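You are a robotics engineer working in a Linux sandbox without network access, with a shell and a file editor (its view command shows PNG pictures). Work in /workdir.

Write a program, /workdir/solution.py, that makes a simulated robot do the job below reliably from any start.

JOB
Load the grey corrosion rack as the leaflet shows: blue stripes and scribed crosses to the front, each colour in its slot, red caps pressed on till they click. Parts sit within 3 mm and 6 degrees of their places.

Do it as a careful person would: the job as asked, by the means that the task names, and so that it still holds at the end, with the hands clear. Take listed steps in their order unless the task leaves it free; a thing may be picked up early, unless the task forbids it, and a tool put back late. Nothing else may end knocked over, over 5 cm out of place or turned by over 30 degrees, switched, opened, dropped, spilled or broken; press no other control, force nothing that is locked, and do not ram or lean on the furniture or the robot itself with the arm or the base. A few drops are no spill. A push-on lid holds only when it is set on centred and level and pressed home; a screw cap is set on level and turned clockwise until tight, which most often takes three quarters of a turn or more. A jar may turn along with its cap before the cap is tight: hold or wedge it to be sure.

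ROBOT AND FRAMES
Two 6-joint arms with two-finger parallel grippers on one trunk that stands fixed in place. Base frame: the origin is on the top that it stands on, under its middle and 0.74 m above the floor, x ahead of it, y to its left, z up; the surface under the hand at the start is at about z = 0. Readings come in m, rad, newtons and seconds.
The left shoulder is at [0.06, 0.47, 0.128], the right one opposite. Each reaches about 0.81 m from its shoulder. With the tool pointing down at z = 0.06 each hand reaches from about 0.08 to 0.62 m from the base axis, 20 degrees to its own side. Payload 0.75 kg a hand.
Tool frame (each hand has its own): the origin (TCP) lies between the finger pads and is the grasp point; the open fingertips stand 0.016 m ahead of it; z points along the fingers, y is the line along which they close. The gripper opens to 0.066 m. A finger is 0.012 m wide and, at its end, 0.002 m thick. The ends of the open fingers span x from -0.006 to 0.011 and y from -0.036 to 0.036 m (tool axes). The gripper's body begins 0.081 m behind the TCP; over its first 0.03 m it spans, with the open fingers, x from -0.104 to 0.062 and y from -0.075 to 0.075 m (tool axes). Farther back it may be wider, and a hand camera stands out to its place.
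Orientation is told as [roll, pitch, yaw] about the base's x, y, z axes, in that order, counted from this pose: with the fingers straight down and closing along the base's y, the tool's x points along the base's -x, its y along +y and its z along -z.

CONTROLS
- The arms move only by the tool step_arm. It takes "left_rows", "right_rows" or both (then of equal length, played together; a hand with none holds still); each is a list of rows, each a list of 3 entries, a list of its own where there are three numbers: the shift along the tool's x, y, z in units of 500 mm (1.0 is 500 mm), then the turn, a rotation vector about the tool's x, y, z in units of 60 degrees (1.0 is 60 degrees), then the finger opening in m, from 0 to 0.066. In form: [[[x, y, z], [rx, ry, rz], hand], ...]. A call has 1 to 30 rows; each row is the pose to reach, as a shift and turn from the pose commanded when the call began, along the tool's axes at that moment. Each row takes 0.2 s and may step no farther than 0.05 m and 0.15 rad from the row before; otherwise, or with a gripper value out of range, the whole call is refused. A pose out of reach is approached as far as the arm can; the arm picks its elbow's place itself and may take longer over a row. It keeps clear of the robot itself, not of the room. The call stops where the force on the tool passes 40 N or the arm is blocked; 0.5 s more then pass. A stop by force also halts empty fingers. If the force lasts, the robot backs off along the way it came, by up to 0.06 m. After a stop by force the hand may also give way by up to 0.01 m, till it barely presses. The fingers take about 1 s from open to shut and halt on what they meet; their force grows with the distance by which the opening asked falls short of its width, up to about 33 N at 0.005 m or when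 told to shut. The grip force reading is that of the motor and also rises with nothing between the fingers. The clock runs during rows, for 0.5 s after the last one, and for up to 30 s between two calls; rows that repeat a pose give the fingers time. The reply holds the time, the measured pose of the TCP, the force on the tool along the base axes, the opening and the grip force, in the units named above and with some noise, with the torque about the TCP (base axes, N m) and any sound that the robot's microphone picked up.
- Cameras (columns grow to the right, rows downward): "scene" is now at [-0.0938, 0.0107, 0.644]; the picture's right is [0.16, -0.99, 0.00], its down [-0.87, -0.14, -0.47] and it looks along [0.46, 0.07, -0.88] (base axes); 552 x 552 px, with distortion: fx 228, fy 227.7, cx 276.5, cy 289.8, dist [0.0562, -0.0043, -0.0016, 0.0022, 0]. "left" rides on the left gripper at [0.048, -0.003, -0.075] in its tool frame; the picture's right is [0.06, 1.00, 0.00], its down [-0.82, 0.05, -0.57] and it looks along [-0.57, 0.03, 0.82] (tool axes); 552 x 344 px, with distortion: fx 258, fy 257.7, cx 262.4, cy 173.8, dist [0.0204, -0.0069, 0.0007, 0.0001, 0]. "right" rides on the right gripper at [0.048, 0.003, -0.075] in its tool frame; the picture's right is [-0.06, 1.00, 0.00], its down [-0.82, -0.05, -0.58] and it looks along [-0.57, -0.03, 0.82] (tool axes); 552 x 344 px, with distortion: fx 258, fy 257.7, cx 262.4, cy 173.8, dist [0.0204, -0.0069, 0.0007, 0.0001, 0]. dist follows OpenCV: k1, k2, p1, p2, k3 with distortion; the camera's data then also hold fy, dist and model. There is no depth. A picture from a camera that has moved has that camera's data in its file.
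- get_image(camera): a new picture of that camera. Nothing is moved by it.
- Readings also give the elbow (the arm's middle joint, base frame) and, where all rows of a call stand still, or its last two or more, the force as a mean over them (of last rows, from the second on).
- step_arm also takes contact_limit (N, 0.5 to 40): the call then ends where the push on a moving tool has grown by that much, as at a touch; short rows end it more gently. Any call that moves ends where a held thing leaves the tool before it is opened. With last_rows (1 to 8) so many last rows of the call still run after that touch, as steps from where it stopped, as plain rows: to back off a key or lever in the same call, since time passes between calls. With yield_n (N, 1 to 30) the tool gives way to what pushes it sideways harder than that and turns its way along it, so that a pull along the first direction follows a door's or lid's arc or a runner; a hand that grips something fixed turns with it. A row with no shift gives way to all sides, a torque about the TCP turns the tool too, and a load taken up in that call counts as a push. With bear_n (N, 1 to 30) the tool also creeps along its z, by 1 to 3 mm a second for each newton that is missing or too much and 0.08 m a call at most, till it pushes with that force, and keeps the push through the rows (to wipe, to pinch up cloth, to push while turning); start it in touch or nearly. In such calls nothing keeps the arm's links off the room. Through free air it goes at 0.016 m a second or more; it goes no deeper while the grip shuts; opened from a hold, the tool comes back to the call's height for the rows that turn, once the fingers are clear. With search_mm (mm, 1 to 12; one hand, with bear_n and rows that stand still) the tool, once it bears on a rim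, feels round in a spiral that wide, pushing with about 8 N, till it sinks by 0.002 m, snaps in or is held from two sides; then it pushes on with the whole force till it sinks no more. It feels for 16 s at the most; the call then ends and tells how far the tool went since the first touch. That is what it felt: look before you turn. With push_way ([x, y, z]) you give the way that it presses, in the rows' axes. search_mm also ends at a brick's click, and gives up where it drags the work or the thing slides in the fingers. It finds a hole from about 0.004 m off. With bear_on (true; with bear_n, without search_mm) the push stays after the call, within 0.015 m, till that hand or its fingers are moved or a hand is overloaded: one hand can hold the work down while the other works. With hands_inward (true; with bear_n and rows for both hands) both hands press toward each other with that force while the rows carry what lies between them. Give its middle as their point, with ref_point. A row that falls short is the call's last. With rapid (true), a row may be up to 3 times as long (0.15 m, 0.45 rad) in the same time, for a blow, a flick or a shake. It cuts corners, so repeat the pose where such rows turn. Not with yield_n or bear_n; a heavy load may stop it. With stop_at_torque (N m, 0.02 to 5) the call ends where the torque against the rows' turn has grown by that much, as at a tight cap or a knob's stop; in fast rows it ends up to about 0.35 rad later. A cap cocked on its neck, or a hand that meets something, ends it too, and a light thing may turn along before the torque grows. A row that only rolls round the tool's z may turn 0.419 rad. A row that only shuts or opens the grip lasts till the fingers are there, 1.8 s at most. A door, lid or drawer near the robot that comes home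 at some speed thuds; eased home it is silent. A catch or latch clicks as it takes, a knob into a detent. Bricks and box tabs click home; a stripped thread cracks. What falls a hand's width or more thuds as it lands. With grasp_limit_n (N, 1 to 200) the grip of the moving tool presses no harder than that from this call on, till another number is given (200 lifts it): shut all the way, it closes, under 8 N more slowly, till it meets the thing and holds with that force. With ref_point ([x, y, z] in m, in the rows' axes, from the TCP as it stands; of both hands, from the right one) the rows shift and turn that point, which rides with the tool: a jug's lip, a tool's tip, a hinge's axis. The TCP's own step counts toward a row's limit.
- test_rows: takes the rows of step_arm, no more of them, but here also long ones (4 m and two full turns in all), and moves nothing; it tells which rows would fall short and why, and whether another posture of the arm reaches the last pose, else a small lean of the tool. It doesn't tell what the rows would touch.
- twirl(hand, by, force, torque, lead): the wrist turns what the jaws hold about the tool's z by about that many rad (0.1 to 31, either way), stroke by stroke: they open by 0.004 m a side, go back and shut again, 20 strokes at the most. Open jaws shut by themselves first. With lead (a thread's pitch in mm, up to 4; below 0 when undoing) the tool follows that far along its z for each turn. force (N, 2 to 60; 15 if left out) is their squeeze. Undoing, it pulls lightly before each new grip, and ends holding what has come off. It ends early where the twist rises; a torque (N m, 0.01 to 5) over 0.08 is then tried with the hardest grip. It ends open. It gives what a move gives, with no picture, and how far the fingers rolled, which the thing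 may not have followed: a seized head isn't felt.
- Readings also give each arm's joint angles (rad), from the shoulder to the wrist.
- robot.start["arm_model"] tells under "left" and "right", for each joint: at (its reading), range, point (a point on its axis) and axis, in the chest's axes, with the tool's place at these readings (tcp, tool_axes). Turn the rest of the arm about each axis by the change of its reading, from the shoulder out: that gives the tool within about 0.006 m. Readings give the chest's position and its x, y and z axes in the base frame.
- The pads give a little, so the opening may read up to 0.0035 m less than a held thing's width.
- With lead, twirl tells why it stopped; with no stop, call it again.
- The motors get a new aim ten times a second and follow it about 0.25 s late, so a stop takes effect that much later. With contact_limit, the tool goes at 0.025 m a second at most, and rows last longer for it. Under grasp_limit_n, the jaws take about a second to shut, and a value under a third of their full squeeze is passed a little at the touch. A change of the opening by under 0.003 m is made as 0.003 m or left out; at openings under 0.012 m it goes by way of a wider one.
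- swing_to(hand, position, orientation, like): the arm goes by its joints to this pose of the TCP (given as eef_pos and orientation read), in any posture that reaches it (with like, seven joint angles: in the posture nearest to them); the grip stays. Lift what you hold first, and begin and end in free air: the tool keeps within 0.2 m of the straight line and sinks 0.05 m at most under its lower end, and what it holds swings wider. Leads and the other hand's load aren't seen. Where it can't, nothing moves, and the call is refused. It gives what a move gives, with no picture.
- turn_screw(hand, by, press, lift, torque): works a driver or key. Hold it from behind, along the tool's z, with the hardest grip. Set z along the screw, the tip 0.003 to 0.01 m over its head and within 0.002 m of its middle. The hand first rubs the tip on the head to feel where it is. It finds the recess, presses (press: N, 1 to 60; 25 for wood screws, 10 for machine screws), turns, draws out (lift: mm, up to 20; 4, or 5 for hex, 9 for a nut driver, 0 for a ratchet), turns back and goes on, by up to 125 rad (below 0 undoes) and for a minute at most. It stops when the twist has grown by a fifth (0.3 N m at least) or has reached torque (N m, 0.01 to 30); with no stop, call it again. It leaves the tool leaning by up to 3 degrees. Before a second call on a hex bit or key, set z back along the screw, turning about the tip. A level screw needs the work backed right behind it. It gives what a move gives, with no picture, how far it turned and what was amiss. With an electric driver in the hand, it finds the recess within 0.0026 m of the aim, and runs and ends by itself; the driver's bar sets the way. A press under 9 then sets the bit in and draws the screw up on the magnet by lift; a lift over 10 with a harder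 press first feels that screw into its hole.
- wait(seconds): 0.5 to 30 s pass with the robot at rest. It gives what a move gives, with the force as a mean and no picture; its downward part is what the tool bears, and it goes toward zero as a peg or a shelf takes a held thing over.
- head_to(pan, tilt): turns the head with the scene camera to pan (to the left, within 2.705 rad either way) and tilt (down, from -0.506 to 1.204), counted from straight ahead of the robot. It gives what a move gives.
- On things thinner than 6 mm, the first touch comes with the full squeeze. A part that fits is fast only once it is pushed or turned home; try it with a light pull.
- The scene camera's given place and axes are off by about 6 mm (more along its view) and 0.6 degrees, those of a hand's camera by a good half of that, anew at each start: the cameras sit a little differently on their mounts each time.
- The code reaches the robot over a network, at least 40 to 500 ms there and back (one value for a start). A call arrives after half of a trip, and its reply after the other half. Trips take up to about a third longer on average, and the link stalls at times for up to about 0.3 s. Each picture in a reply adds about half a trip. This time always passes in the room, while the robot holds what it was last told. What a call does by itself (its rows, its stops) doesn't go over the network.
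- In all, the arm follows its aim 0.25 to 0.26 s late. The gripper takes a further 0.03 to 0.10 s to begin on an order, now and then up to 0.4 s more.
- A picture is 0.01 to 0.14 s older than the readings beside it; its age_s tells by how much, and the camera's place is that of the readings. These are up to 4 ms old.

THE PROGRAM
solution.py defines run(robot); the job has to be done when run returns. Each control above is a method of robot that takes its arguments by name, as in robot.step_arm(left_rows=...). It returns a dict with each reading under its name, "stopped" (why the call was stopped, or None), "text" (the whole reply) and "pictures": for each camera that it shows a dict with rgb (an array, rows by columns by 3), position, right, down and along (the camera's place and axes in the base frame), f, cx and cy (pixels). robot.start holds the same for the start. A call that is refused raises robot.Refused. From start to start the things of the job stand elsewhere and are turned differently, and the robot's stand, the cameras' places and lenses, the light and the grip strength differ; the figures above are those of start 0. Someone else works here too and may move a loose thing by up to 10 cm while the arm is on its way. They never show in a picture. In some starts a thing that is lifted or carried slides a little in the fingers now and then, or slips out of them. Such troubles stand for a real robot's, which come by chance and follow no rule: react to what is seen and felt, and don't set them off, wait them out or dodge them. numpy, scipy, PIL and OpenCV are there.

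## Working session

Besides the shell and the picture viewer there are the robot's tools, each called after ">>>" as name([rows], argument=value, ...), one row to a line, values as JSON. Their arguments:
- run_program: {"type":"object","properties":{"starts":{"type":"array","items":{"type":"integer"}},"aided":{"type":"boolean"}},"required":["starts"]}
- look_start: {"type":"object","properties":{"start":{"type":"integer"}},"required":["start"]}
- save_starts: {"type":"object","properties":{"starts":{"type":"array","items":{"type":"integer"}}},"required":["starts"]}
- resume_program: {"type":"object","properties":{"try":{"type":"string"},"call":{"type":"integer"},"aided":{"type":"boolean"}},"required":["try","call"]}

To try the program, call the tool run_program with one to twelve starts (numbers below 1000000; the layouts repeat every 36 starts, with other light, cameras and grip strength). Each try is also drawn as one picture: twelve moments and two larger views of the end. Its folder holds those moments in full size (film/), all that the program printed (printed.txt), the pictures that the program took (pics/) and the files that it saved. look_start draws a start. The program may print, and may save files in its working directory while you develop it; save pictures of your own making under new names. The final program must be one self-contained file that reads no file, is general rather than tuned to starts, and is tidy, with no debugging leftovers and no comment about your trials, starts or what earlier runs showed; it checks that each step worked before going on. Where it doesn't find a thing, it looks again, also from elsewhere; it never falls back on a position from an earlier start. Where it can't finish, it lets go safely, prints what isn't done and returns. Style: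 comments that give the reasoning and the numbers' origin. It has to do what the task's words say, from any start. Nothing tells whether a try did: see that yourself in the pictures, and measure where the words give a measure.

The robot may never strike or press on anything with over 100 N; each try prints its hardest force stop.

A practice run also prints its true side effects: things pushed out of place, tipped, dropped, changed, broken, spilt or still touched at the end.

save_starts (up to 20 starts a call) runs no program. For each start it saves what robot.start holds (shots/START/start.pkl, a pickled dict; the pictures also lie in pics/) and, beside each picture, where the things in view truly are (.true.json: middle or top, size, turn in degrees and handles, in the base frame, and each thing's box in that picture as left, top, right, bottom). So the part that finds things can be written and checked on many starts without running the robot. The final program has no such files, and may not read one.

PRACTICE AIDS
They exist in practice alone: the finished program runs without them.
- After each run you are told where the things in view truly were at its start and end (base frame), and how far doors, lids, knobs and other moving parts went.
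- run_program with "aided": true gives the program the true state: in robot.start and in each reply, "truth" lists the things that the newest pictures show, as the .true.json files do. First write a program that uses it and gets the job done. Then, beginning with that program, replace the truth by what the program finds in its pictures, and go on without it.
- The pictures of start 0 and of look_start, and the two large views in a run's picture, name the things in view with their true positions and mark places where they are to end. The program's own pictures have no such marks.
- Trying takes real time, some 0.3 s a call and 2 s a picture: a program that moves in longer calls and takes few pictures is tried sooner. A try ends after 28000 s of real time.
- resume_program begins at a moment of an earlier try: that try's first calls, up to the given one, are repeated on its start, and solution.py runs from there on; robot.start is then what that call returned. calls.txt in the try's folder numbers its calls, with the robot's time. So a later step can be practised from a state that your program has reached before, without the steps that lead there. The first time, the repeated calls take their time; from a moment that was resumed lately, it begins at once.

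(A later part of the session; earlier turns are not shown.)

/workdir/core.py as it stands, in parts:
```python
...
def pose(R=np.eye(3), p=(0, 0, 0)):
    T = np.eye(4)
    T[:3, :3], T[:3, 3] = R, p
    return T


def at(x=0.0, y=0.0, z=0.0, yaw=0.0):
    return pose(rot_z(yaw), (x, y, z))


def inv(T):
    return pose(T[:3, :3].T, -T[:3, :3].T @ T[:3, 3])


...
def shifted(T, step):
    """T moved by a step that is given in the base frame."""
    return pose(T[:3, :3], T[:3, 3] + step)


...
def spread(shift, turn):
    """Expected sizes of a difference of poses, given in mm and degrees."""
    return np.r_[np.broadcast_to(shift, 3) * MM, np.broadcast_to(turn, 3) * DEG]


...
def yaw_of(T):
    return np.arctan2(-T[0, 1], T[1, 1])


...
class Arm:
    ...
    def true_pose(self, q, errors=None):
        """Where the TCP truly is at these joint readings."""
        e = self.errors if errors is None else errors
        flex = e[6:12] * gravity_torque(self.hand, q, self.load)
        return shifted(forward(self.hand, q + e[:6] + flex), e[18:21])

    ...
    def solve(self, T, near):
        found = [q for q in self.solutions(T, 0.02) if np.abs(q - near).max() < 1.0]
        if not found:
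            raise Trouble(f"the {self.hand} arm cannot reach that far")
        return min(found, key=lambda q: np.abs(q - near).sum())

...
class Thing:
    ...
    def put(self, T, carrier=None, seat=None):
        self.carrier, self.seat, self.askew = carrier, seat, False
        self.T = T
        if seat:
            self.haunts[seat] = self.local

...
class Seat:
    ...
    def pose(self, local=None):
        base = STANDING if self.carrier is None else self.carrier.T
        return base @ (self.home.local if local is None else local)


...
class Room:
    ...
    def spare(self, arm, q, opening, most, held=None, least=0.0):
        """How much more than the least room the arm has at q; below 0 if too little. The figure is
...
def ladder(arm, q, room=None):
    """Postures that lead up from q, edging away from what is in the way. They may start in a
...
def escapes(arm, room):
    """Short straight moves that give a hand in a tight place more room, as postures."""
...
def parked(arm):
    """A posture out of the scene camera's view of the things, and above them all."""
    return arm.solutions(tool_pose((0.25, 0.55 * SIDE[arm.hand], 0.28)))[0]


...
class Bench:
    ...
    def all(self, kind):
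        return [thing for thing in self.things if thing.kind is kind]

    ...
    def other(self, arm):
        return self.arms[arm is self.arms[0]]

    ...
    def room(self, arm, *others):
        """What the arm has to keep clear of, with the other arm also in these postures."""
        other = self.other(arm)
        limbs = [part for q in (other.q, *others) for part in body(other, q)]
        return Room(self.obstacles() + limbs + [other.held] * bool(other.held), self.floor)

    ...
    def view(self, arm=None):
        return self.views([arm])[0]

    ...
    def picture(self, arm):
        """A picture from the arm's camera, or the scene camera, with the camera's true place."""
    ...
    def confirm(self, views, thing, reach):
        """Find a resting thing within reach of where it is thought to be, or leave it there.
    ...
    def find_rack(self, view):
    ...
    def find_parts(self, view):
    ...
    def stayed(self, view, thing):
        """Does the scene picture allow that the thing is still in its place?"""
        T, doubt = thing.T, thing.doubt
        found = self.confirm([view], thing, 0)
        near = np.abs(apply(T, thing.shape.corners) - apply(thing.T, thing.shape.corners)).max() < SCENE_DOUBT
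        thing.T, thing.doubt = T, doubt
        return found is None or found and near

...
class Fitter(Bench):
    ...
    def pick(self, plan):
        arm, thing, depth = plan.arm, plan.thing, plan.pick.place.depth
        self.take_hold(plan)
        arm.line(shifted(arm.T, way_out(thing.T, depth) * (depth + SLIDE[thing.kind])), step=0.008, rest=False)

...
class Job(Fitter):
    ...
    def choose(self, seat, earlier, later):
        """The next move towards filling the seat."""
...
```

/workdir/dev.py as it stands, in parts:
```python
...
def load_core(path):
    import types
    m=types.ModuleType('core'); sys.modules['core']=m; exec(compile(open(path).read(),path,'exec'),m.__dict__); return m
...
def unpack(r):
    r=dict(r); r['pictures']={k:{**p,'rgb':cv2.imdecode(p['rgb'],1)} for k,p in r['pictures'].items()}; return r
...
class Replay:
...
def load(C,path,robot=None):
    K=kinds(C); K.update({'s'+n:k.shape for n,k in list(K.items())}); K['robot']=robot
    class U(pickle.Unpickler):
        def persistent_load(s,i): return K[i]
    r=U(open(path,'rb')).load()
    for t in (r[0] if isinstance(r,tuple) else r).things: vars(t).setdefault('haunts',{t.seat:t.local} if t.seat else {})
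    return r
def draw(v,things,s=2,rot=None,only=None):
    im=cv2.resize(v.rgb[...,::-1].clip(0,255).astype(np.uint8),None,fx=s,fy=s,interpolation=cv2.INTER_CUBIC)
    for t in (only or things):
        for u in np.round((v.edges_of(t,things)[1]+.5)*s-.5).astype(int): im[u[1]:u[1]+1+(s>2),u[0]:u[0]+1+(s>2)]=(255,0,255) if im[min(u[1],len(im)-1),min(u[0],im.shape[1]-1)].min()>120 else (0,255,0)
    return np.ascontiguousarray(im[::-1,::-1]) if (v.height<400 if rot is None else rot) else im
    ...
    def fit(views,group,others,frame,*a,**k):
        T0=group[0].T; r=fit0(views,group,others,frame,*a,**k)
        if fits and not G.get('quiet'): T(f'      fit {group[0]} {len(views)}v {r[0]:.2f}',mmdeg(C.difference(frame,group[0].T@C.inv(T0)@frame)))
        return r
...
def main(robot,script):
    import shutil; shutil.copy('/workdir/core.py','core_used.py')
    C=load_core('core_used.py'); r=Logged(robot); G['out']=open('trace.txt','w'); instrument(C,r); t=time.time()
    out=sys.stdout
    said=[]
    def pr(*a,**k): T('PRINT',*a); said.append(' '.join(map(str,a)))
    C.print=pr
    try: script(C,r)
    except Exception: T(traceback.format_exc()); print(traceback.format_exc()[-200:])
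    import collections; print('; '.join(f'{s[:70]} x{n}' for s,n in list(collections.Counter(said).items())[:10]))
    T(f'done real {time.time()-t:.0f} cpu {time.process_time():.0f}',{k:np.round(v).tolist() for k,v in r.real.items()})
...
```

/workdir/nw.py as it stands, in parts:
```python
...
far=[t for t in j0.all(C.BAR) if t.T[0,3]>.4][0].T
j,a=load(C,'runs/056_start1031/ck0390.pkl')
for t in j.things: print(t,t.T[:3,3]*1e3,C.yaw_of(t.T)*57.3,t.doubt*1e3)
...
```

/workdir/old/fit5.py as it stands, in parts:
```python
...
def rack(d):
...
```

View /workdir/v/a.png

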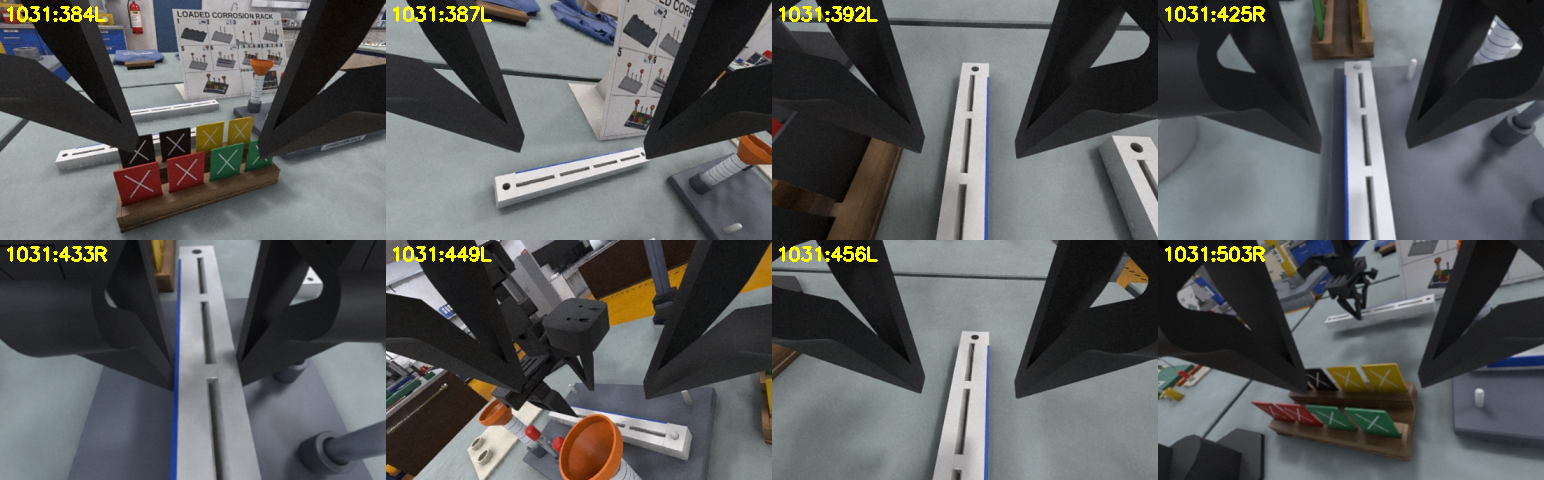

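View /workdir/runs/055_start1031/film/08_685s.png

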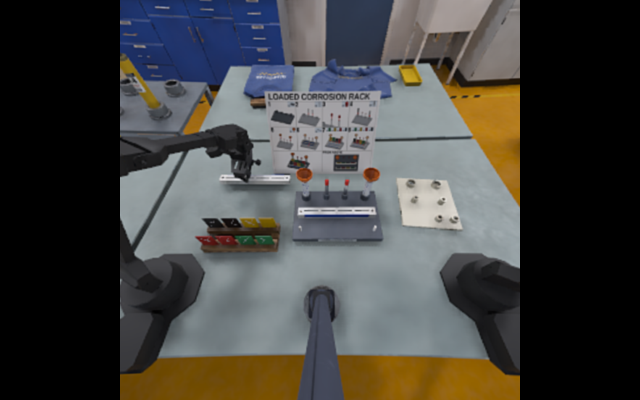

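```bash
cd /workdir && cat > nw2.py <<'E'
from dev import *
C=load_core(sys.argv[1] if len(sys.argv)>1 else '/workdir/core.py')
j,a=load(C,'runs/056_start1031/ck0390.pkl')
bar=[t for t in j.all(C.BAR) if not t.seat][0]; bar.T=C.at(.472,.261,0,C.yaw_of(bar.T)); bar.doubt=.001
for t in (j.rack,j.stand): t.doubt=min(t.doubt,.001)
p=j.choose(*a)
arm=p.arm; arm.held=bar; arm.grasp=p.grasp; arm.gap=.0313; arm.load=.17
arm.q=p.pick.q; arm.T=T0=arm.true_pose(arm.q); bar.put(arm.T@p.grasp.local,arm)
o=j.other(arm); o.q=C.parked(o); o.T=o.true_pose(o.q)
T=p.seat.pose(p.put.place.local); hover=C.shifted(T,C.UP*(p.put.place.depth+.022))@C.inv(bar.local); g=arm.solve(hover,p.put.q)
L=j.all(C.LEAFLET)[0]; L0=L.T
for lift in (.012,.016,.02):
  arm.q=arm.solve(C.shifted(T0,C.UP*lift),arm.q); arm.T=arm.true_pose(arm.q); out=[]
  for dx in range(6,-46,-3):
    L.T=C.shifted(L0,(dx/1e3,0,0)); room=j.room(arm)
    n=len(C.ladder(arm,arm.q,room)); e=next(C.escapes(arm,room),None) is not None
    out.append(f'{dx}:{room.spare(arm,arm.q,arm.gap,.018,bar,-np.inf)*1e3:.0f}/{n}{"e" if e else ""}')
  print(lift,*out)
E
python nw2.py; sed -n 509,531p solution.py; sed -n 2054,2160p solution.py
```

```text
0.012 6:2/13e 3:-1/13e 0:-4/13e -3:-6/13e -6:-9/13e -9:-11/13e -12:-10/13e -15:-11/13e -18:-12/13e -21:-11/13e -24:-11/13e -27:-11/13e -30:-12/13e -33:-11/13e -36:-10/13 -39:-12/13e -42:-12/13e -45:-11/13e
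0.016 6:4/13e 3:1/13e 0:-2/13e -3:-4/13e -6:-7/13e -9:-9/13e -12:-12/13e -15:-11/13e -18:-11/13e -21:-12/13e -24:-12/13e -27:-11/13e -30:-11/13e -33:-12/13e -36:-12/13e -39:-11/13e -42:-11/13e -45:-12/13e
0.02 6:6/13e 3:3/13e 0:0/13e -3:-2/13e -6:-5/13e -9:-7/13e -12:-10/13e -15:-12/13e -18:-12/13e -21:-11/13e -24:-11/13e -27:-12/13e -30:-12/13e -33:-11/13 -36:-11/13e -39:-12/13e -42:-12/13e -45:-11/13e
        return hidden

    def distance(self, points):
        """Distance of each point from the nearest solid, below 0 inside."""
        beyond = [np.maximum(low - points, points - high) for low, high in self.boxes]
        for x, y, z0, r0, z1, r1 in self.cones:
            z, slope = points[:, 2], (r1 - r0) / (z1 - z0)
            out = np.hypot(points[:, 0] - x, points[:, 1] - y) - r0 - slope * (z.clip(z0, z1) - z0)
            beyond.append(np.stack([out / np.hypot(1, slope), z0 - z, z - z1], 1))
        beyond = np.array(beyond)
        return (np.sqrt((beyond.clip(0) ** 2).sum(2)) + beyond.max(2).clip(None, 0)).min(0)


RACK_TOP, TRAY_TOP = 23, 10
ROD_SEATS = [(70.2, 35), (70.2, -35)]
TUBE_SEATS = [(70.2, 112), (70.2, -112)]
REAR_BAR_X, FRONT_BAR_X, PEG_Y = -5.8, -71.8, 127
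SLOT_Y = [90, 30, -30, -90]                                    # from the left, on bars and stand
TRAY_TUBES = [(82, 48), (82, -48)]
TRAY_FUNNELS = [(-4.3, 48), (-4.3, -48)]
TRAY_RODS = [(-79.6, -25), (-79.6, -74.5)]
STAND_ROWS = [32, -32]

    # ---- finding everything ------------------------------------------------------------------

    def add(self, kind, seat=None):
        thing = Thing(kind, STANDING)
        if seat:
            thing.put(seat.pose(), seat.carrier, seat)
            self.sources.append(seat)
        thing.doubt = SCENE_DOUBT
        self.things.append(thing)
        return thing

    def pick_out(self, view, thing):
        """Find the thing in a scene picture; if it does not show clearly, it counts as lost."""
        score, T, carrier = (discover(view, thing, self.things) or [(0, at(x=0.35), None)])[0]
        thing.put(T, carrier)
        if score < SURE:
            self.drop(thing)
        return score

    def find_rack(self, view):
        self.rack = self.add(RACK)
        if self.pick_out(view, self.rack) < SURE:
            raise Trouble("the rack is not to be seen")
        # The leaflet stands behind the rack; its middle is about 0.27 m back and 0.14 m up.
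        leaflet = self.add(LEAFLET)
        recognise(view, leaflet, self.things, view.project(apply(self.rack.T, (0.27, 0, 0.14)))[0], 0.16)
        self.rack.doubt = leaflet.doubt = 0.02

    def find_parts(self, view):
        self.tray = self.add(TRAY)
        for kind, spots, rim in ((ROD, TRAY_RODS, 27.4), (TUBE, TRAY_TUBES, 24.6)):
            for xy in spots:
                self.add(kind, socket(kind, self.tray, xy, TRAY_TOP, rim))
        self.sources += [socket(FUNNEL, self.tray, xy, TRAY_TOP, 35) for xy in TRAY_FUNNELS]
        self.pick_out(view, self.tray)
        self.stand = self.add(STAND)
        for xy in product(STAND_ROWS, SLOT_Y):
            seat = self.add(PANEL, socket(PANEL, self.stand, xy, 13, 30)).seat
            seat.entries.append(seat.home._replace(local=seat.home.local @ at(yaw=np.pi)))
        self.pick_out(view, self.stand)
        for kind in (BAR, BAR, FUNNEL, FUNNEL, CAP, CAP):
            self.pick_out(view, self.add(kind))

    def survey(self, tilt):
        self.things, self.lost, self.sources, self.floor = [], [], [], TALLEST
        self.scene_error = np.zeros(6)
        for arm in self.arms:
            arm.errors = np.zeros(len(ERROR_SPREAD))
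            arm.anchor(arm.q)
        self.park()
        self.robot.head_to(pan=0.0, tilt=tilt)
        self.find_rack(self.view())
        seen = self.rack.T
        self.calibrate()
        true, self.rack.T, view = self.rack.T, seen, self.view()
        if not self.stayed(view, self.rack):
            raise Trouble("the rack was moved while the arms were measured on it")
        # Correct the scene camera by where the rack truly is (its errors: 6 mm and 0.6 degrees).
        nominal = view.T
        fit([view], [self.rack], self.things, view.T, spread(8, 0.8), (6, 4, 3, 2, 1.5, 1.5), true)
        view.T, self.rack.T = true @ inv(self.rack.T) @ view.T, true
        self.scene_error = difference(nominal, view.T)
        leaflet = self.all(LEAFLET)[0]
        if self.confirm([view], leaflet, 0.03):
            leaflet.doubt = SCENE_DOUBT
        self.find_parts(view)
        # The scene camera can put a funnel 0.1 m off, so the hands keep high till that is settled.
        for funnel in self.all(FUNNEL):
            if funnel not in self.lost and not self.inspect(funnel):
                self.lose(funnel)
        self.floor = 0.0

    # ---- close looks -------------------------------------------------------------------------

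    def update(self, view):
        """Improve the places of all things that show well in a close picture and need it."""
        for thing in self.resting():
            doubt = 0.005 * np.linalg.norm(thing.middle - view.eye)
            inside = view.sees(view.project(apply(thing.T, thing.shape.corners))).mean()
            if doubt < min(0.7 * thing.doubt, 2 * MM) and inside > 0.6 and thing.kind not in (PANEL, LEAFLET):
                self.recheck(view, thing)

    def recheck(self, view, thing):
        """Confirm a thing, and read from the picture what the scene camera could not tell."""
        reach = 2 * thing.doubt + 3 * MM
        if not thing.seat and (thing.kind is CAP or len(thing.kind.rests) > 1 and thing.doubt > SCENE_DOUBT):
            before = thing.T, thing.carrier
            if recognise(view, thing, self.things, view.project(thing.middle)[0], reach) < SURE:
                thing.put(*before)
                return False
            if not thing.kind.turned:
                thing.T = min(flips(thing), key=lambda T: np.linalg.norm(difference(before[0], T)[3:]))
        elif thing.seat:
            reach = 4 * MM
        if not self.confirm([view], thing, reach):
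            return False
        if thing.kind is BAR and not read_stripe(view, thing, self.things):
            thing.doubt = 3 * MM
            return False
        for panel in [t for t in group_of(thing, self.things) if t.kind is PANEL]:
            known = panel.seat and panel.colour != "panel"
            panel.doubt = thing.doubt if known or read_panel(view, panel, self.things) else 3 * MM
        return thing.doubt < 3 * MM

    def nearest_arms(self, point):
        return sorted(self.arms, key=lambda arm: np.linalg.norm(point - shoulder(arm.hand)) + 9 * bool(arm.held))
```

```bash
cd /workdir && sed -n 1897,1968p solution.py; sed -n 2026,2053p solution.py; cat runs/055_start1031/pics/008_scene.json; cat runs/055_start1031/pics/456_left.json; cat runs/055_start1031/pics/527_left.json
```

```text
    def view(self, arm=None):
        return self.views([arm])[0]

    def views(self, arms):
        """The joints creep on for a moment after a move, so the readings are taken anew."""
        reply = self.robot.wait(seconds=0.5)
        for arm in self.arms:
            arm.read(reply)
        return [self.picture(arm) for arm in arms]

    def picture(self, arm):
        """A picture from the arm's camera, or the scene camera, with the camera's true place."""
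        name = arm.hand if arm else "scene"
        view = View(self.robot.get_image(camera=name)["pictures"][name])
        limbs = [part for other in self.arms if other is not arm for part in body(other)]
        if arm:
            # The place that comes with the picture is 1 to 2 mm off the TCP's reading in the base
            # frame, so only the camera's direction is taken from it, once.
            if arm.mount is None:
                turn = forward(arm.hand, arm.q)[:3, :3].T @ view.T[:3, :3]
                arm.mount = pose(turn, CAMERA - (0, 3 * MM * SIDE[arm.hand], 0))
            view.T = arm.camera_pose(arm.q)
            view.mask_fingers(arm.T, arm.gap, 2)
            view.limbs = limbs
        else:
            view.T = nudged(view.T, self.scene_error)
            view.free = ~view.covered_by(limbs, 4)
        uv = np.mgrid[0:view.width:8, 0:view.height:8].reshape(2, -1).T
        x, y, _ = view.on_level(uv, 0).T
        bare = (view.sees(uv) & (0.1 < x) & (x < 0.7) & (np.abs(y) < 0.5)
                & ~view.lookup(view.covered_by(self.things + limbs, 6), uv))
        if bare.sum() > 60 or name not in self.table_colour:
            self.table_colour[name] = np.median(view.lookup(view.rgb, uv[bare] if bare.any() else uv), 0)
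        view.set_colours(self.table_colour[name])
        return view

    def align(self, view, base, spread):
        """Correct the camera's place so that the base shows where it is known to be. Far from the
        rack the two arms can disagree by 10 mm, which is too much for the fit alone."""
        T, group = base.T, group_of(base, self.things)
        settle = lambda: fit([view], group, self.things, view.T, spread, (2, 1.5, 1.5))[0]
        share, near = settle(), base.T
        if share < FOUND + 0.1 and len(view.edges_of(base, self.things)[0]) > 60:
            search(view, group, self.things, 15 * MM)
            if settle() < max(share + 0.15, FOUND):
                base.T = near
        view.T = T @ inv(base.T) @ view.T
        base.T = T

    def confirm(self, views, thing, reach):
        """Find a resting thing within reach of where it is thought to be, or leave it there.
        Returns whether it was found, or None if too little of it would show."""
        group, start = group_of(thing, self.things), thing.T
        shown = [sum(len(view.edges_of(t, self.things)[0]) for t in group) for view in views]
        view = views[np.argmax(shown)]
        if max(shown) < min(40, len(thing.shape.points) / 2):
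            return None
        if reach > 3 * MM:
            swivel = np.clip(reach / thing.shape.radius, 0, 0.3)
            round_thing = thing.kind.turned and abs(start[2, 2]) > 0.9
            search(view, group, self.things, reach, [0] if round_thing else np.linspace(-swivel, swivel, 7))
        share = fit(views, group, self.things, at(*thing.middle), ON_LEVEL)[0]
        # In full glare a black panel shows no colour at all.
        needs_colour = thing.kind in VIVID and not (thing.colour == "black" and share > CERTAIN)
        if share < FOUND or needs_colour and coverage(view, thing, self.things) < 0.25:
            thing.T = start
            return False
        thing.doubt = 0.005 * np.linalg.norm(thing.middle - view.eye)
        return True

    # ---- calibration -------------------------------------------------------------------------

    def calibrate(self):
        """The joints read up to 3 degrees off, but in a way that a few constants describe. These
        follow from looking at the rack in several postures."""
        start, sightings = self.rack.T, []
        for arm in self.arms:
            pending, count = [], len(sightings)
            for q in self.calibration_postures(arm, 7):
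                corners = route(arm, q, self.room(arm))
                if corners:
                    arm.glide(corners)
                    arm.relax()
                    view = self.view(arm)
                    pending.append((arm.q, view))
            # Each sighting makes the others easier to find, so those that fail get a second turn.
            for _ in range(2):
                for q, view in list(pending):
                    found = self.sighting(arm, q, view)
                    if found:
                        sightings.append(found)
                        pending = [entry for entry in pending if entry[1] is not view]
                        if len(sightings) - count in (1, 3):
                            self.adjust(sightings, start)
            if len(sightings) - count < 4:
                raise Trouble(f"the {arm.hand} camera saw too little of the rack")
            self.adjust(sightings, start)
            self.park(arm)
        self.rack.doubt = 1 * MM

{"position": [-0.0872, -0.0001, 0.6498], "right": [-0.0006, -1.0, 0.0], "down": [-0.8417, 0.0005, -0.5399], "along": [0.5399, -0.0003, -0.8417], "f": 281.0, "cx": 276.5, "cy": 289.8, "fy": 280.5, "dist": [0.0562, -0.0043, -0.0016, 0.0022, 0], "model": "radial", "age_s": 0.046}{"position": [0.4778, 0.2264, 0.1489], "right": [-0.9956, -0.0867, -0.0351], "down": [-0.085, 0.6823, 0.7261], "along": [-0.039, 0.7259, -0.6867], "f": 258.0, "cx": 262.4, "cy": 173.8, "fy": 257.7, "dist": [0.0204, -0.0069, 0.0007, 0.0001, 0], "model": "radial", "age_s": 0.029}{"position": [0.179, 0.4303, 0.1555], "right": [0.997, 0.0532, -0.0563], "down": [0.0695, -0.2912, 0.9541], "along": [0.0344, -0.9552, -0.294], "f": 258.0, "cx": 262.4, "cy": 173.8, "fy": 257.7, "dist": [0.0204, -0.0069, 0.0007, 0.0001, 0], "model": "radial",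 "age_s": 0.038}
```

```bash
cd /workdir && cat > nw3.py <<'E'
from dev import *
import json
C=load_core('/workdir/core.py')
class R:
    def __init__(s,d): s.d=d
    def get_image(s,camera):
        p=json.load(open(f'{s.d}/{s.n}_{camera}.json')); p['rgb']=cv2.imread(f'{s.d}/{s.n}_{camera}.png')[...,::-1]; return {'pictures':{camera:p}}
r=R('runs/055_start1031/pics')
j,a=load(C,'runs/056_start1031/ck0073.pkl',r); true=j.rack.T
for arm in j.arms: arm.q=C.parked(arm); arm.T=arm.true_pose(arm.q)
j.things=[]; j.scene_error=np.zeros(6); j.table_colour={}; j.sources=[]
r.n='008'; j.find_rack(j.picture(None)); L=j.all(C.LEAFLET)[0]; print(j.rack.T[:3,3]*1e3,L.T[:3,3]*1e3,C.yaw_of(L.T)*57.3)
r.n='084'; view=j.picture(None); print(j.stayed(view,j.rack))
C.fit([view], [j.rack], j.things, view.T, C.spread(8, 0.8), (6, 4, 3, 2, 1.5, 1.5), true)
view.T, j.rack.T = true @ C.inv(j.rack.T) @ view.T, true
print(j.confirm([view],L,.03),L.T[:3,3]*1e3,C.yaw_of(L.T)*57.3)
j.find_parts(view)
for t in j.things: print(t,t.T[:3,3]*1e3,end='; ')
cv2.imwrite('v/a.png',draw(view,j.things)[100:750])
E
python nw3.py
```

```text
[300.8 -55.9  -0.1] [416.9 -29.4   7. ] 0.2381850046878193
True
False [416.9 -29.4   7. ] 0.23818500468781925
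rack [310.2 -56.   -0.1]; leaflet [416.9 -29.4   7. ]; tray [ 371.2 -403.4    0.1]; rod [ 289.6 -420.8   10. ]; rod [ 284.9 -470.1   10.1]; tube [ 457.3 -363.2   10.1]; tube [ 448.3 -458.8   10.1]; stand [212.9 266.8  -0.1]; panel panel [245.1 356.8  12.9]; panel panel [245.  296.8  12.9]; panel panel [244.9 236.8  12.9]; panel panel [244.8 176.8  12.9]; panel panel [181.1 356.9  12.9]; panel panel [181.  296.9  12.9]; panel panel [180.9 236.9  12.9]; panel panel [180.8 176.9  12.9]; bar [328.1 355.6  -0. ]; bar [465.6 263.1   0. ]; funnel [  36.5 -245.     0. ]; funnel [ 348.4 -308.6   10. ]; cap [ 293.5 -369.3   10. ]; cap [ 298.1 -321.4   10. ]; 
```

View /workdir/v/a.png

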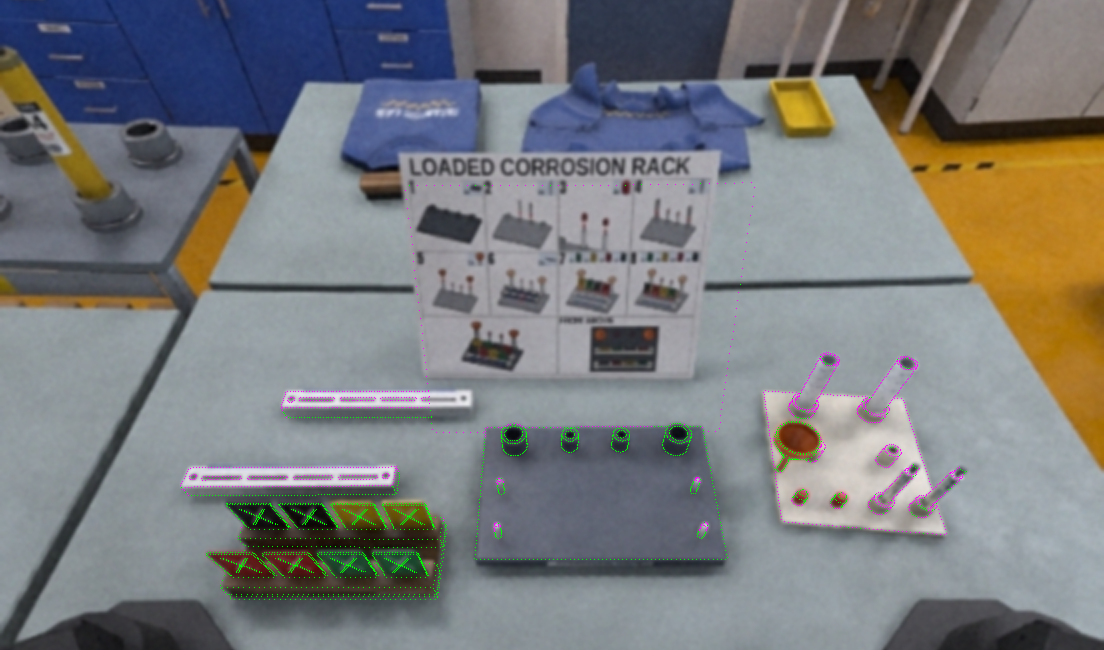

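```bash
cd /workdir && ls runs/*/log.pkl | wc -l; ls shots | wc -l; sed -n 893,1036p solution.py; sed -n 1118,1207p solution.py; grep -n "LEAFLET\|leaflet" solution.py
```

```text
43
40
    def set_colours(self, table):
        """Colours are judged as ratios to the table's, which takes out cast and exposure.
        The bounds lie between the clusters that the things' pixels form in these ratios."""
        r, g, b = np.moveaxis(np.log((self.rgb + 4) / (table + 4)), -1, 0).astype(np.float32)
        u, v, light = r - g, g - b, np.log((self.rgb.sum(-1) + 12) / (table.sum() + 12))
        c = self.colours
        c["red"] = ramp(u, 0.25, 0.65) * ramp(0.45 * u - v, -0.1, 0.05)
        c["orange"] = ramp(u - 0.2 * v, 0.27, 0.4) * ramp(v - 0.45 * u, 0, 0.15) * ramp(u + v, 0.7, 1.1)
        c["yellow"] = ramp(v, 0.5, 0.9) * ramp(-u, -0.5, -0.38)
        c["green"] = ramp(-u, 0.15, 0.45) * ramp(v, 0, 0.15)
        c["blue"] = ramp(-v, 0.22, 0.4)
        c["black"] = ramp(-light, 0.8, 1.2) * ramp(-np.hypot(u, v), -0.55, -0.4)
        c["grey"] = ramp(-v, 0.025, 0.07) * ramp(-light, 0.08, 0.25) * ramp(light, -1.5, -1.2)
        c["cream"] = ramp(u + v, 0.06, 0.12) * ramp(-u - v, -0.4, -0.3) * ramp(light, -0.3, -0.1)
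        c["white"] = ramp(light, -0.1, 0.4)
        c["bright"] = ramp(light, 0.12, 0.28)
        c["panel"] = np.max([c[name] for name in PANEL_COLOURS], 0)
        c["wood or panel"] = np.maximum(c["panel"], ramp(u + v, 0.2, 0.4) * ramp(-light, 0.2, 0.5))
        # A black panel that faces upwards mirrors the lamps and looks grey.
        sheen = ramp(-light, 0.4, 0.75) * ramp(-np.hypot(u, v), -0.36, -0.26) * ramp(u, -0.15, -0.05)
        c["black"] = np.maximum(c["black"], sheen)

    def edges_of(self, thing, others):
        """The thing's edge points that show: in the base frame, as pixels, and their normals."""
        T = thing.T
        points, tangents = thing.shape.edges(apply(inv(T), self.eye))
        points, tangents = apply(T, points), tangents @ T[:3, :3].T
        uv = self.project(points)
        shown = self.sees(uv) & ((points - self.eye) @ self.T[:3, 2] > 0.02)
        way = thing.middle - self.eye
        reach = thing.shape.radius / np.linalg.norm(way)
        for other in {thing, *others, *self.limbs}:
            to_other = other.middle - self.eye
            if angle(way, to_other) < 1.5 * (reach + other.shape.radius / np.linalg.norm(to_other)):
                back = inv(other.T)
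                shown[shown] = ~other.shape.hides(apply(back, points[shown]), apply(back, self.eye))
        along = self.project(points[shown] + tangents[shown] * 1e-4) - uv[shown]
        along /= np.linalg.norm(along, axis=1, keepdims=True) + 1e-12
        return points[shown], uv[shown], along[:, ::-1] * (1, -1)

    def without_edges(self, things):
        """This picture with a band of 2 pixels each side of the things' edges blanked out."""
        view, known = copy(self), np.zeros(self.free.shape, np.uint8)
        for thing in things + self.limbs:
            known |= cv2.morphologyEx(self.covered_by([thing]).astype(np.uint8), cv2.MORPH_GRADIENT, np.ones((4, 4)))
            for uv, (nx, ny) in zip(*self.edges_of(thing, things)[1:]):
                cv2.line(known, *[tuple(np.round(uv + (s * ny, -s * nx)).astype(int).tolist()) for s in (3, -3)], 1, 3)
        view.free, view.layers = self.free & (known == 0), {}
        return view

    def unexplained(self, things):
        """Mask of the sharp edges that none of the things accounts for."""
        flat = [t for t in things if t.kind in (RACK, TRAY)]
        known = self.covered_by([t for t in things + self.limbs if t not in flat], 3)
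        known |= cv2.dilate((~self.without_edges(flat).free).astype(np.uint8), np.ones((5, 5))) > 0
        sharp = (np.sqrt((self.dx ** 2 + self.dy ** 2).mean(-1)) > 5) & ~known
        return cv2.morphologyEx(sharp.astype(np.uint8), cv2.MORPH_CLOSE, np.ones((5, 5))) > 0

    def match(self, uv, normals, reach):
        """For each edge point: how far along its normal the picture's edge lies, and a weight."""
        offsets = np.arange(-reach - 1, reach + 1.01, 0.5)
        spots = uv[:, None] + offsets[:, None] * normals[:, None]
        slope = 0
        for k in (-1, 0, 1):
            grid = (spots + k * normals[:, None, ::-1] * (1, -1)).astype(np.float32)
            for image, n in ((self.dx, normals[:, None, :1]), (self.dy, normals[:, None, 1:])):
                slope = slope + cv2.remap(image, grid, None, cv2.INTER_LINEAR) * n / 3
        slope = np.sqrt((slope ** 2).mean(-1)) * self.sees(spots, 1)
        before, mid, after = slope[:, :-2], slope[:, 1:-1], slope[:, 2:]
        peak = (mid >= before) & (mid > after) & (before > 0) & (after > 0)
        best = (peak * mid / (mid + 6) * np.exp(-(offsets[1:-1] / reach) ** 2)).argmax(1)
        peak, a, b, c = (x[np.arange(len(best)), best] for x in (peak, before, mid, after))
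        miss = offsets[best + 1] + 0.25 * (a - c) / np.minimum(a - 2 * b + c, -1e-6)
        # The grain gives slopes of up to about 1.5 grey levels a pixel.
        return miss * peak, peak * (b > 1.5) * b * b / (b * b + 9)

    def evidence(self, colour, blur):
        """Four images for correlation: edge direction (doubled angle) and the colour's slope."""
        if (colour, blur) not in self.layers:
            power = (self.dx ** 2 + self.dy ** 2).mean(-1) + 1e-6
            weight = 1 / ((np.sqrt(power) + 3) * np.sqrt(power))
            layers = [(self.dx ** 2 - self.dy ** 2).mean(-1) * weight,
                      (2 * self.dx * self.dy).mean(-1) * weight]
            for order in ((1, 0), (0, 1)):
                layers.append(cv2.Sobel(self.colours[colour], cv2.CV_32F, *order, scale=3 / 8)
                              if colour else 0 * weight)
            image = np.dstack(layers).astype(np.float32) * self.free[..., None]
            self.layers[colour, blur] = cv2.GaussianBlur(image, (0, 0), blur) * np.float32(blur ** 0.5)
        return self.layers[colour, blur]

    def best_shift(self, group, others, reach):
        """The shift in the picture that lays the group's edges best on it, and a score."""
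        found = [self.edges_of(thing, others) for thing in group]
        uv, normals = np.vstack([f[1] for f in found]), np.vstack([f[2] for f in found])
        if len(uv) < 8:
            return 0.0, np.zeros(2)
        # On the outline, the thing's colour has to grow towards the inside.
        mask = self.covered_by(group).astype(np.float32)
        inward = self.lookup(mask, uv + 2 * normals) - self.lookup(mask, uv - 2 * normals)
        nx, ny = normals.T
        spots = np.round(uv).astype(int)
        low, size = spots.min(0), np.ptp(spots, axis=0) + 1
        kernel = np.zeros((size[1], size[0], 4), np.float32)
        np.add.at(kernel, tuple((spots - low).T[::-1]),
                  np.c_[nx * nx - ny * ny, 2 * nx * ny, inward * nx, inward * ny] / (len(uv) + 10))
        image = self.evidence(group[0].colour, int(1 + size.max() / 130))
        image = cv2.copyMakeBorder(image, *[reach] * 4, cv2.BORDER_CONSTANT)
        window = image[low[1]:low[1] + size[1] + 2 * reach, low[0]:low[0] + size[0] + 2 * reach]
        _, score, _, spot = cv2.minMaxLoc(cv2.matchTemplate(window, kernel, cv2.TM_CCORR))
        return score, np.array(spot, float) - reach


def search(view, group, others, reach, yaws=(0,)):
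    """Slide and turn the group's first thing on its level to where it fits the picture best."""
    thing = group[0]
    start, middle = thing.T, thing.middle
    pixels = int(np.clip(reach * view.focal[0] / np.linalg.norm(middle - view.eye), 3, 120))
    results = []
    for yaw in yaws:
        thing.T = at(*middle, yaw) @ at(*-middle) @ start
        score, shift = view.best_shift(group, others, pixels)
        step = view.on_level(view.project(middle) + shift, middle[2])[0] - middle
        results.append((score, shifted(thing.T, step)))
    score, thing.T = max(results, key=lambda result: result[0])
    return score


def sweep(views, thing, others, pads, count=3):
    """The few poses of a held thing that fit the pictures best, of all to which it can slide
    (10 mm) and swing between the pads. The steps move no point of it by more than 2 mm."""
    extent = np.linalg.norm(apply(inv(pads) @ thing.T, thing.shape.corners), axis=1).max()
    swings, slides = np.arange(-12, 13) * min(2 * MM / extent, 3 * DEG), np.arange(-5, 6) * 2 * MM
    moves = np.array([pose(rot_y(a), (x, 0, z)) for a, x, z in product(swings, slides, slides)])
    moves, score = pads @ moves @ inv(pads), np.zeros(len(moves))
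    for view in views:
        points, _, normals = view.edges_of(thing, others)
        every = len(points) // 150 + 1
        points, (nx, ny) = points[::every], normals[::every].T
        moved = points @ moves[:, :3, :3].transpose(0, 2, 1) + moves[:, None, :3, 3]
        blur = int(1.5 + 0.5 * MM * view.focal[0] / np.linalg.norm(thing.middle - view.eye))
        found = view.lookup(view.evidence(None, blur), view.project(moved).reshape(len(moves), -1, 2))
        score += (found[..., 0] @ (nx * nx - ny * ny) + found[..., 1] @ (2 * nx * ny)) / (len(points) + 20)
    peaks = np.flatnonzero(maximum_filter(score.reshape(len(swings), len(slides), -1), 3).ravel() == score)
    return [moves[k] @ thing.T for k in peaks[np.argsort(-score[peaks])[:count]]]


def coverage(view, thing, others):
    """How much of the thing's outline in the picture is filled with its colour."""
    if thing.colour is None:
        return 0.5
    points = np.vstack([apply(thing.T, hull.mean(0) + share * (hull - hull.mean(0)))
                        for hull in thing.shape.hulls for share in (0.2, 0.45, 0.7)])
    shown = view.sees(view.project(points))
    for other in others + view.limbs:
        if other is not thing and other is not thing.carrier:
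            back = inv(other.T)
            shown &= ~other.shape.hides(apply(back, points), apply(back, view.eye))
    return view.lookup(view.colours[thing.colour], view.project(points))[shown].sum() / (shown.sum() + 1)


def showing(view, thing, others):
    """1 if enough of the thing's edges are in plain view to judge by, else less."""
    edges = len(thing.shape.edges(apply(inv(thing.T), view.eye))[0])
    return min(1, len(view.edges_of(thing, others)[0]) / (0.3 * edges))


def plausibility(view, thing, others, sunk=False):
    """Less than 1 if little of the thing shows, or if it would be stuck in another. The models
    have no holes, so a part that may have sunk into one is allowed a fifth of itself in there."""
    # Raising it a little shows up a flat part that would lie under another.
    skins = [apply(thing.T, thing.kind.skin) + UP * rise for rise in (0, 5 * MM)]
    stuck = any((other.shape.distance(apply(inv(other.T), skin)) < -4 * MM - other.doubt / 2).mean() > 0.2 * sunk
                for other, skin in product(others, skins) if other.carrier is not thing)
    return showing(view, thing, others) * (0.4 if stuck else 1)


def footings(view, kind, others, uv):
    """Each resting pose with each top that a thing at this pixel may have under it. Near the edge
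    of the tray or the rack that may be the table as well."""
    around = 8 * MM * np.array([(0, 0, 0), (1, 0, 0), (-1, 0, 0), (0, 1, 0), (0, -1, 0)])
    for rest in kind.rests:
        points = view.on_level(uv, apply(rest, kind.shape.middle)[2] + 0.01) + around
        tops = [support([] if kind in (RACK, TRAY, STAND, LEAFLET) else others, point) for point in points]
        yield from product([rest], dict.fromkeys(tops))


def recognise(view, thing, things, uv, reach):
    """Try each way in which the thing can rest near this pixel; keep the best, return its score."""
    kind, group = thing.kind, group_of(thing, things)
    others = [t for t in things if t is not thing]
    step, results = 10 * DEG, []
    for rest, (carrier, level) in footings(view, kind, others, uv):
        middle = apply(rest, kind.shape.middle)
        point = view.on_level(uv, middle[2] + level)[0]
        upright, trials = kind.turned and abs(rest[2, 2]) > 0.9, []
        for yaw in [0] if upright else np.arange(-kind.swivel * DEG, kind.swivel * DEG, step):
            thing.put(at(*point, yaw) @ at(*-middle) @ rest, carrier)
            trials.append((search(view, group, others, reach), thing.T))
        scores = np.array([score for score, _ in trials])
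        peaks = np.flatnonzero(maximum_filter(scores, 3, mode="wrap") == scores)
        for T in [trials[k][1] for k in peaks[np.argsort(-scores[peaks])[:4]]]:
            thing.put(T, carrier)
            search(view, group, others, reach / 3, [0] if upright else np.linspace(-step, step, 5) / 2)
            score = fit([view], group, others, at(*thing.middle), ON_LEVEL)[0] / 2
            score = (score + view.best_shift(group, others, 1)[0]) * plausibility(view, thing, others)
            # From afar, a standing funnel looks much like one that lies a little farther off.
            results.append((score * (1.15 if upright and kind is FUNNEL else 1), thing.T, carrier))
    score, T, carrier = max(results, key=lambda result: result[0])
    thing.put(T, carrier)
    return score


def discover(view, thing, things, tries=3):
    """Look for the thing at the largest patches of its colour, with all that could be taken for it
    blanked out. Returns a score, pose and carrier for each patch, the best first."""
    alike = {CAP: (FUNNEL, PANEL), BAR: (TRAY,), PANEL: (CAP, FUNNEL, STAND)}.get(thing.kind, ())
    others = [t for t in things if t is not thing and t.carrier is not thing]
    known = [t for t in others if t.kind in (thing.kind, *alike)]
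    # The leaflet has pictures of all parts. Only a funnel is tall enough to show in front of it.
    known += [Thing(LEAFLET, t.T @ at(z=0.07 * (thing.kind is FUNNEL))) for t in others if t.kind is LEAFLET]
    if thing.colour:
        mask = view.colours["bright" if thing.kind is BAR else thing.colour] > (0.3 if thing.kind is CAP else 0.5)
    else:
        mask = view.unexplained(others)
    if thing.colour == "black":
        # On the dark rack, only true black stands out.
        mask &= (view.colours["panel"] > 0.5) | ~view.covered_by([t for t in others if t.kind is RACK])
    mask &= ~view.covered_by(known + [Thing(MOUNTS, STANDING)], 2)
    view, results = view.without(known), []
    for uv in blobs(view, mask, thing.kind)[:tries]:
        score = recognise(view, thing, things, uv, max(0.6 * thing.shape.radius, 0.012))
        results.append((score, thing.T, thing.carrier))
    return sorted(results, key=lambda result: -result[0])

1:"""Loads the corrosion rack in the order of its leaflet: rods, caps, tubes, funnels, bars, panels.
610:def leaflet_shape():
643:LEAFLET = Kind("leaflet", leaflet_shape(), "white", [lying(30, 7)], swivel=45)
1156:        tops = [support([] if kind in (RACK, TRAY, STAND, LEAFLET) else others, point) for point in points]
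1192:    # The leaflet has pictures of all parts. Only a funnel is tall enough to show in front of it.
1193:    known += [Thing(LEAFLET, t.T @ at(z=0.07 * (thing.kind is FUNNEL))) for t in others if t.kind is LEAFLET]
1217:    alike = view.covered_by([t for t in others if t.colour == thing.colour or t.kind is LEAFLET], 1)
2077:        # The leaflet stands behind the rack; its middle is about 0.27 m back and 0.14 m up.
2078:        leaflet = self.add(LEAFLET)
2079:        recognise(view, leaflet, self.things, view.project(apply(self.rack.T, (0.27, 0, 0.14)))[0], 0.16)
2080:        self.rack.doubt = leaflet.doubt = 0.02
2116:        leaflet = self.all(LEAFLET)[0]
2117:        if self.confirm([view], leaflet, 0.03):
2118:            leaflet.doubt = SCENE_DOUBT
2133:            if doubt < min(0.7 * thing.doubt, 2 * MM) and inside > 0.6 and thing.kind not in (PANEL, LEAFLET):
2232:            if not thing.seat and thing.kind is not LEAFLET and not self.stayed(view, thing):
2764:# The leaflet's steps 7 and 8, from the left as the robot sees it.
2785:        """The leaflet's steps with their seats, as far as these are there yet. A step begins at the
```

```bash
cd /workdir && ls -d runs/*/log.pkl | sed 's/runs\///;s/\/log.pkl//' | tr '\n' ' '; sed -n 876,884p solution.py; cat > lf0.py <<'E'
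from dev import *
import json
S={}
for f in sorted(glob.glob('runs/*/log.pkl')):
    if os.path.exists(f[:-7]+'base.txt'): continue
    h=open(f,'rb')
    try:
        for k in range(14):
            e=pickle.load(h)
            if e[0]=='get_image' and e[1]['camera']=='scene': S[f[5:-8]]=unpack(e[2])['pictures']['scene']; break
    except Exception as x: pass
for d in sorted(glob.glob('runs/055_*')):
    f=sorted(glob.glob(d+'/pics/*_scene.png'))[1]; p=json.load(open(f[:-3]+'json')); p['rgb']=cv2.imread(f)[...,::-1].copy(); S[d[5:]]=p
pickle.dump(S,open('/tmp/scenes.pkl','wb')); print(len(S),list(S))
E
python lf0.py; ls shots; ls shots/3; ls *.pkl 2>/dev/null
```

```text
004_start0 006_start0 009_start0 013_start0 014_start0 015_start0 015_start1 015_start2 015_start3 016_start0 016_start1 016_start2 016_start3 018_start0 019_start10 019_start11 019_start4 019_start5 019_start6 019_start7 019_start8 019_start9 022_start4 023_start8 023_start9 027_start19 030_start0 031_start0 032_start0 033_start0 034_start0 035_start0 038_start52 039_start52 040_start52 041_start52 044_start66 045_start64 048_start77 049_start80 052_start1015 053_start1015 056_start1031     def covered_by(self, things, grow=0):
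        return self.paint([apply(t.T, hull) for t in things for hull in t.shape.hulls], grow)

    def without(self, things):
        """This picture with the things blanked out."""
        view = copy(self)
        view.free, view.layers = self.free & ~self.covered_by(things, 1), {}
        return view

26 ['015_start0', '015_start1', '015_start2', '015_start3', '016_start0', '016_start1', '016_start2', '016_start3', '019_start10', '019_start11', '019_start4', '019_start5', '019_start6', '019_start7', '019_start8', '019_start9', '023_start8', '023_start9', '052_start1015', '056_start1031', '055_start1026', '055_start1027', '055_start1028', '055_start1029', '055_start1030', '055_start1031']
0
1
10
11
12
13
14
15
16
17
18
19
2
20
21
22
23
24
25
26
27
28
29
3
30
31
32
33
34
35
36
37
4
5
6
7
72
73
8
9
pics
start.pkl
```

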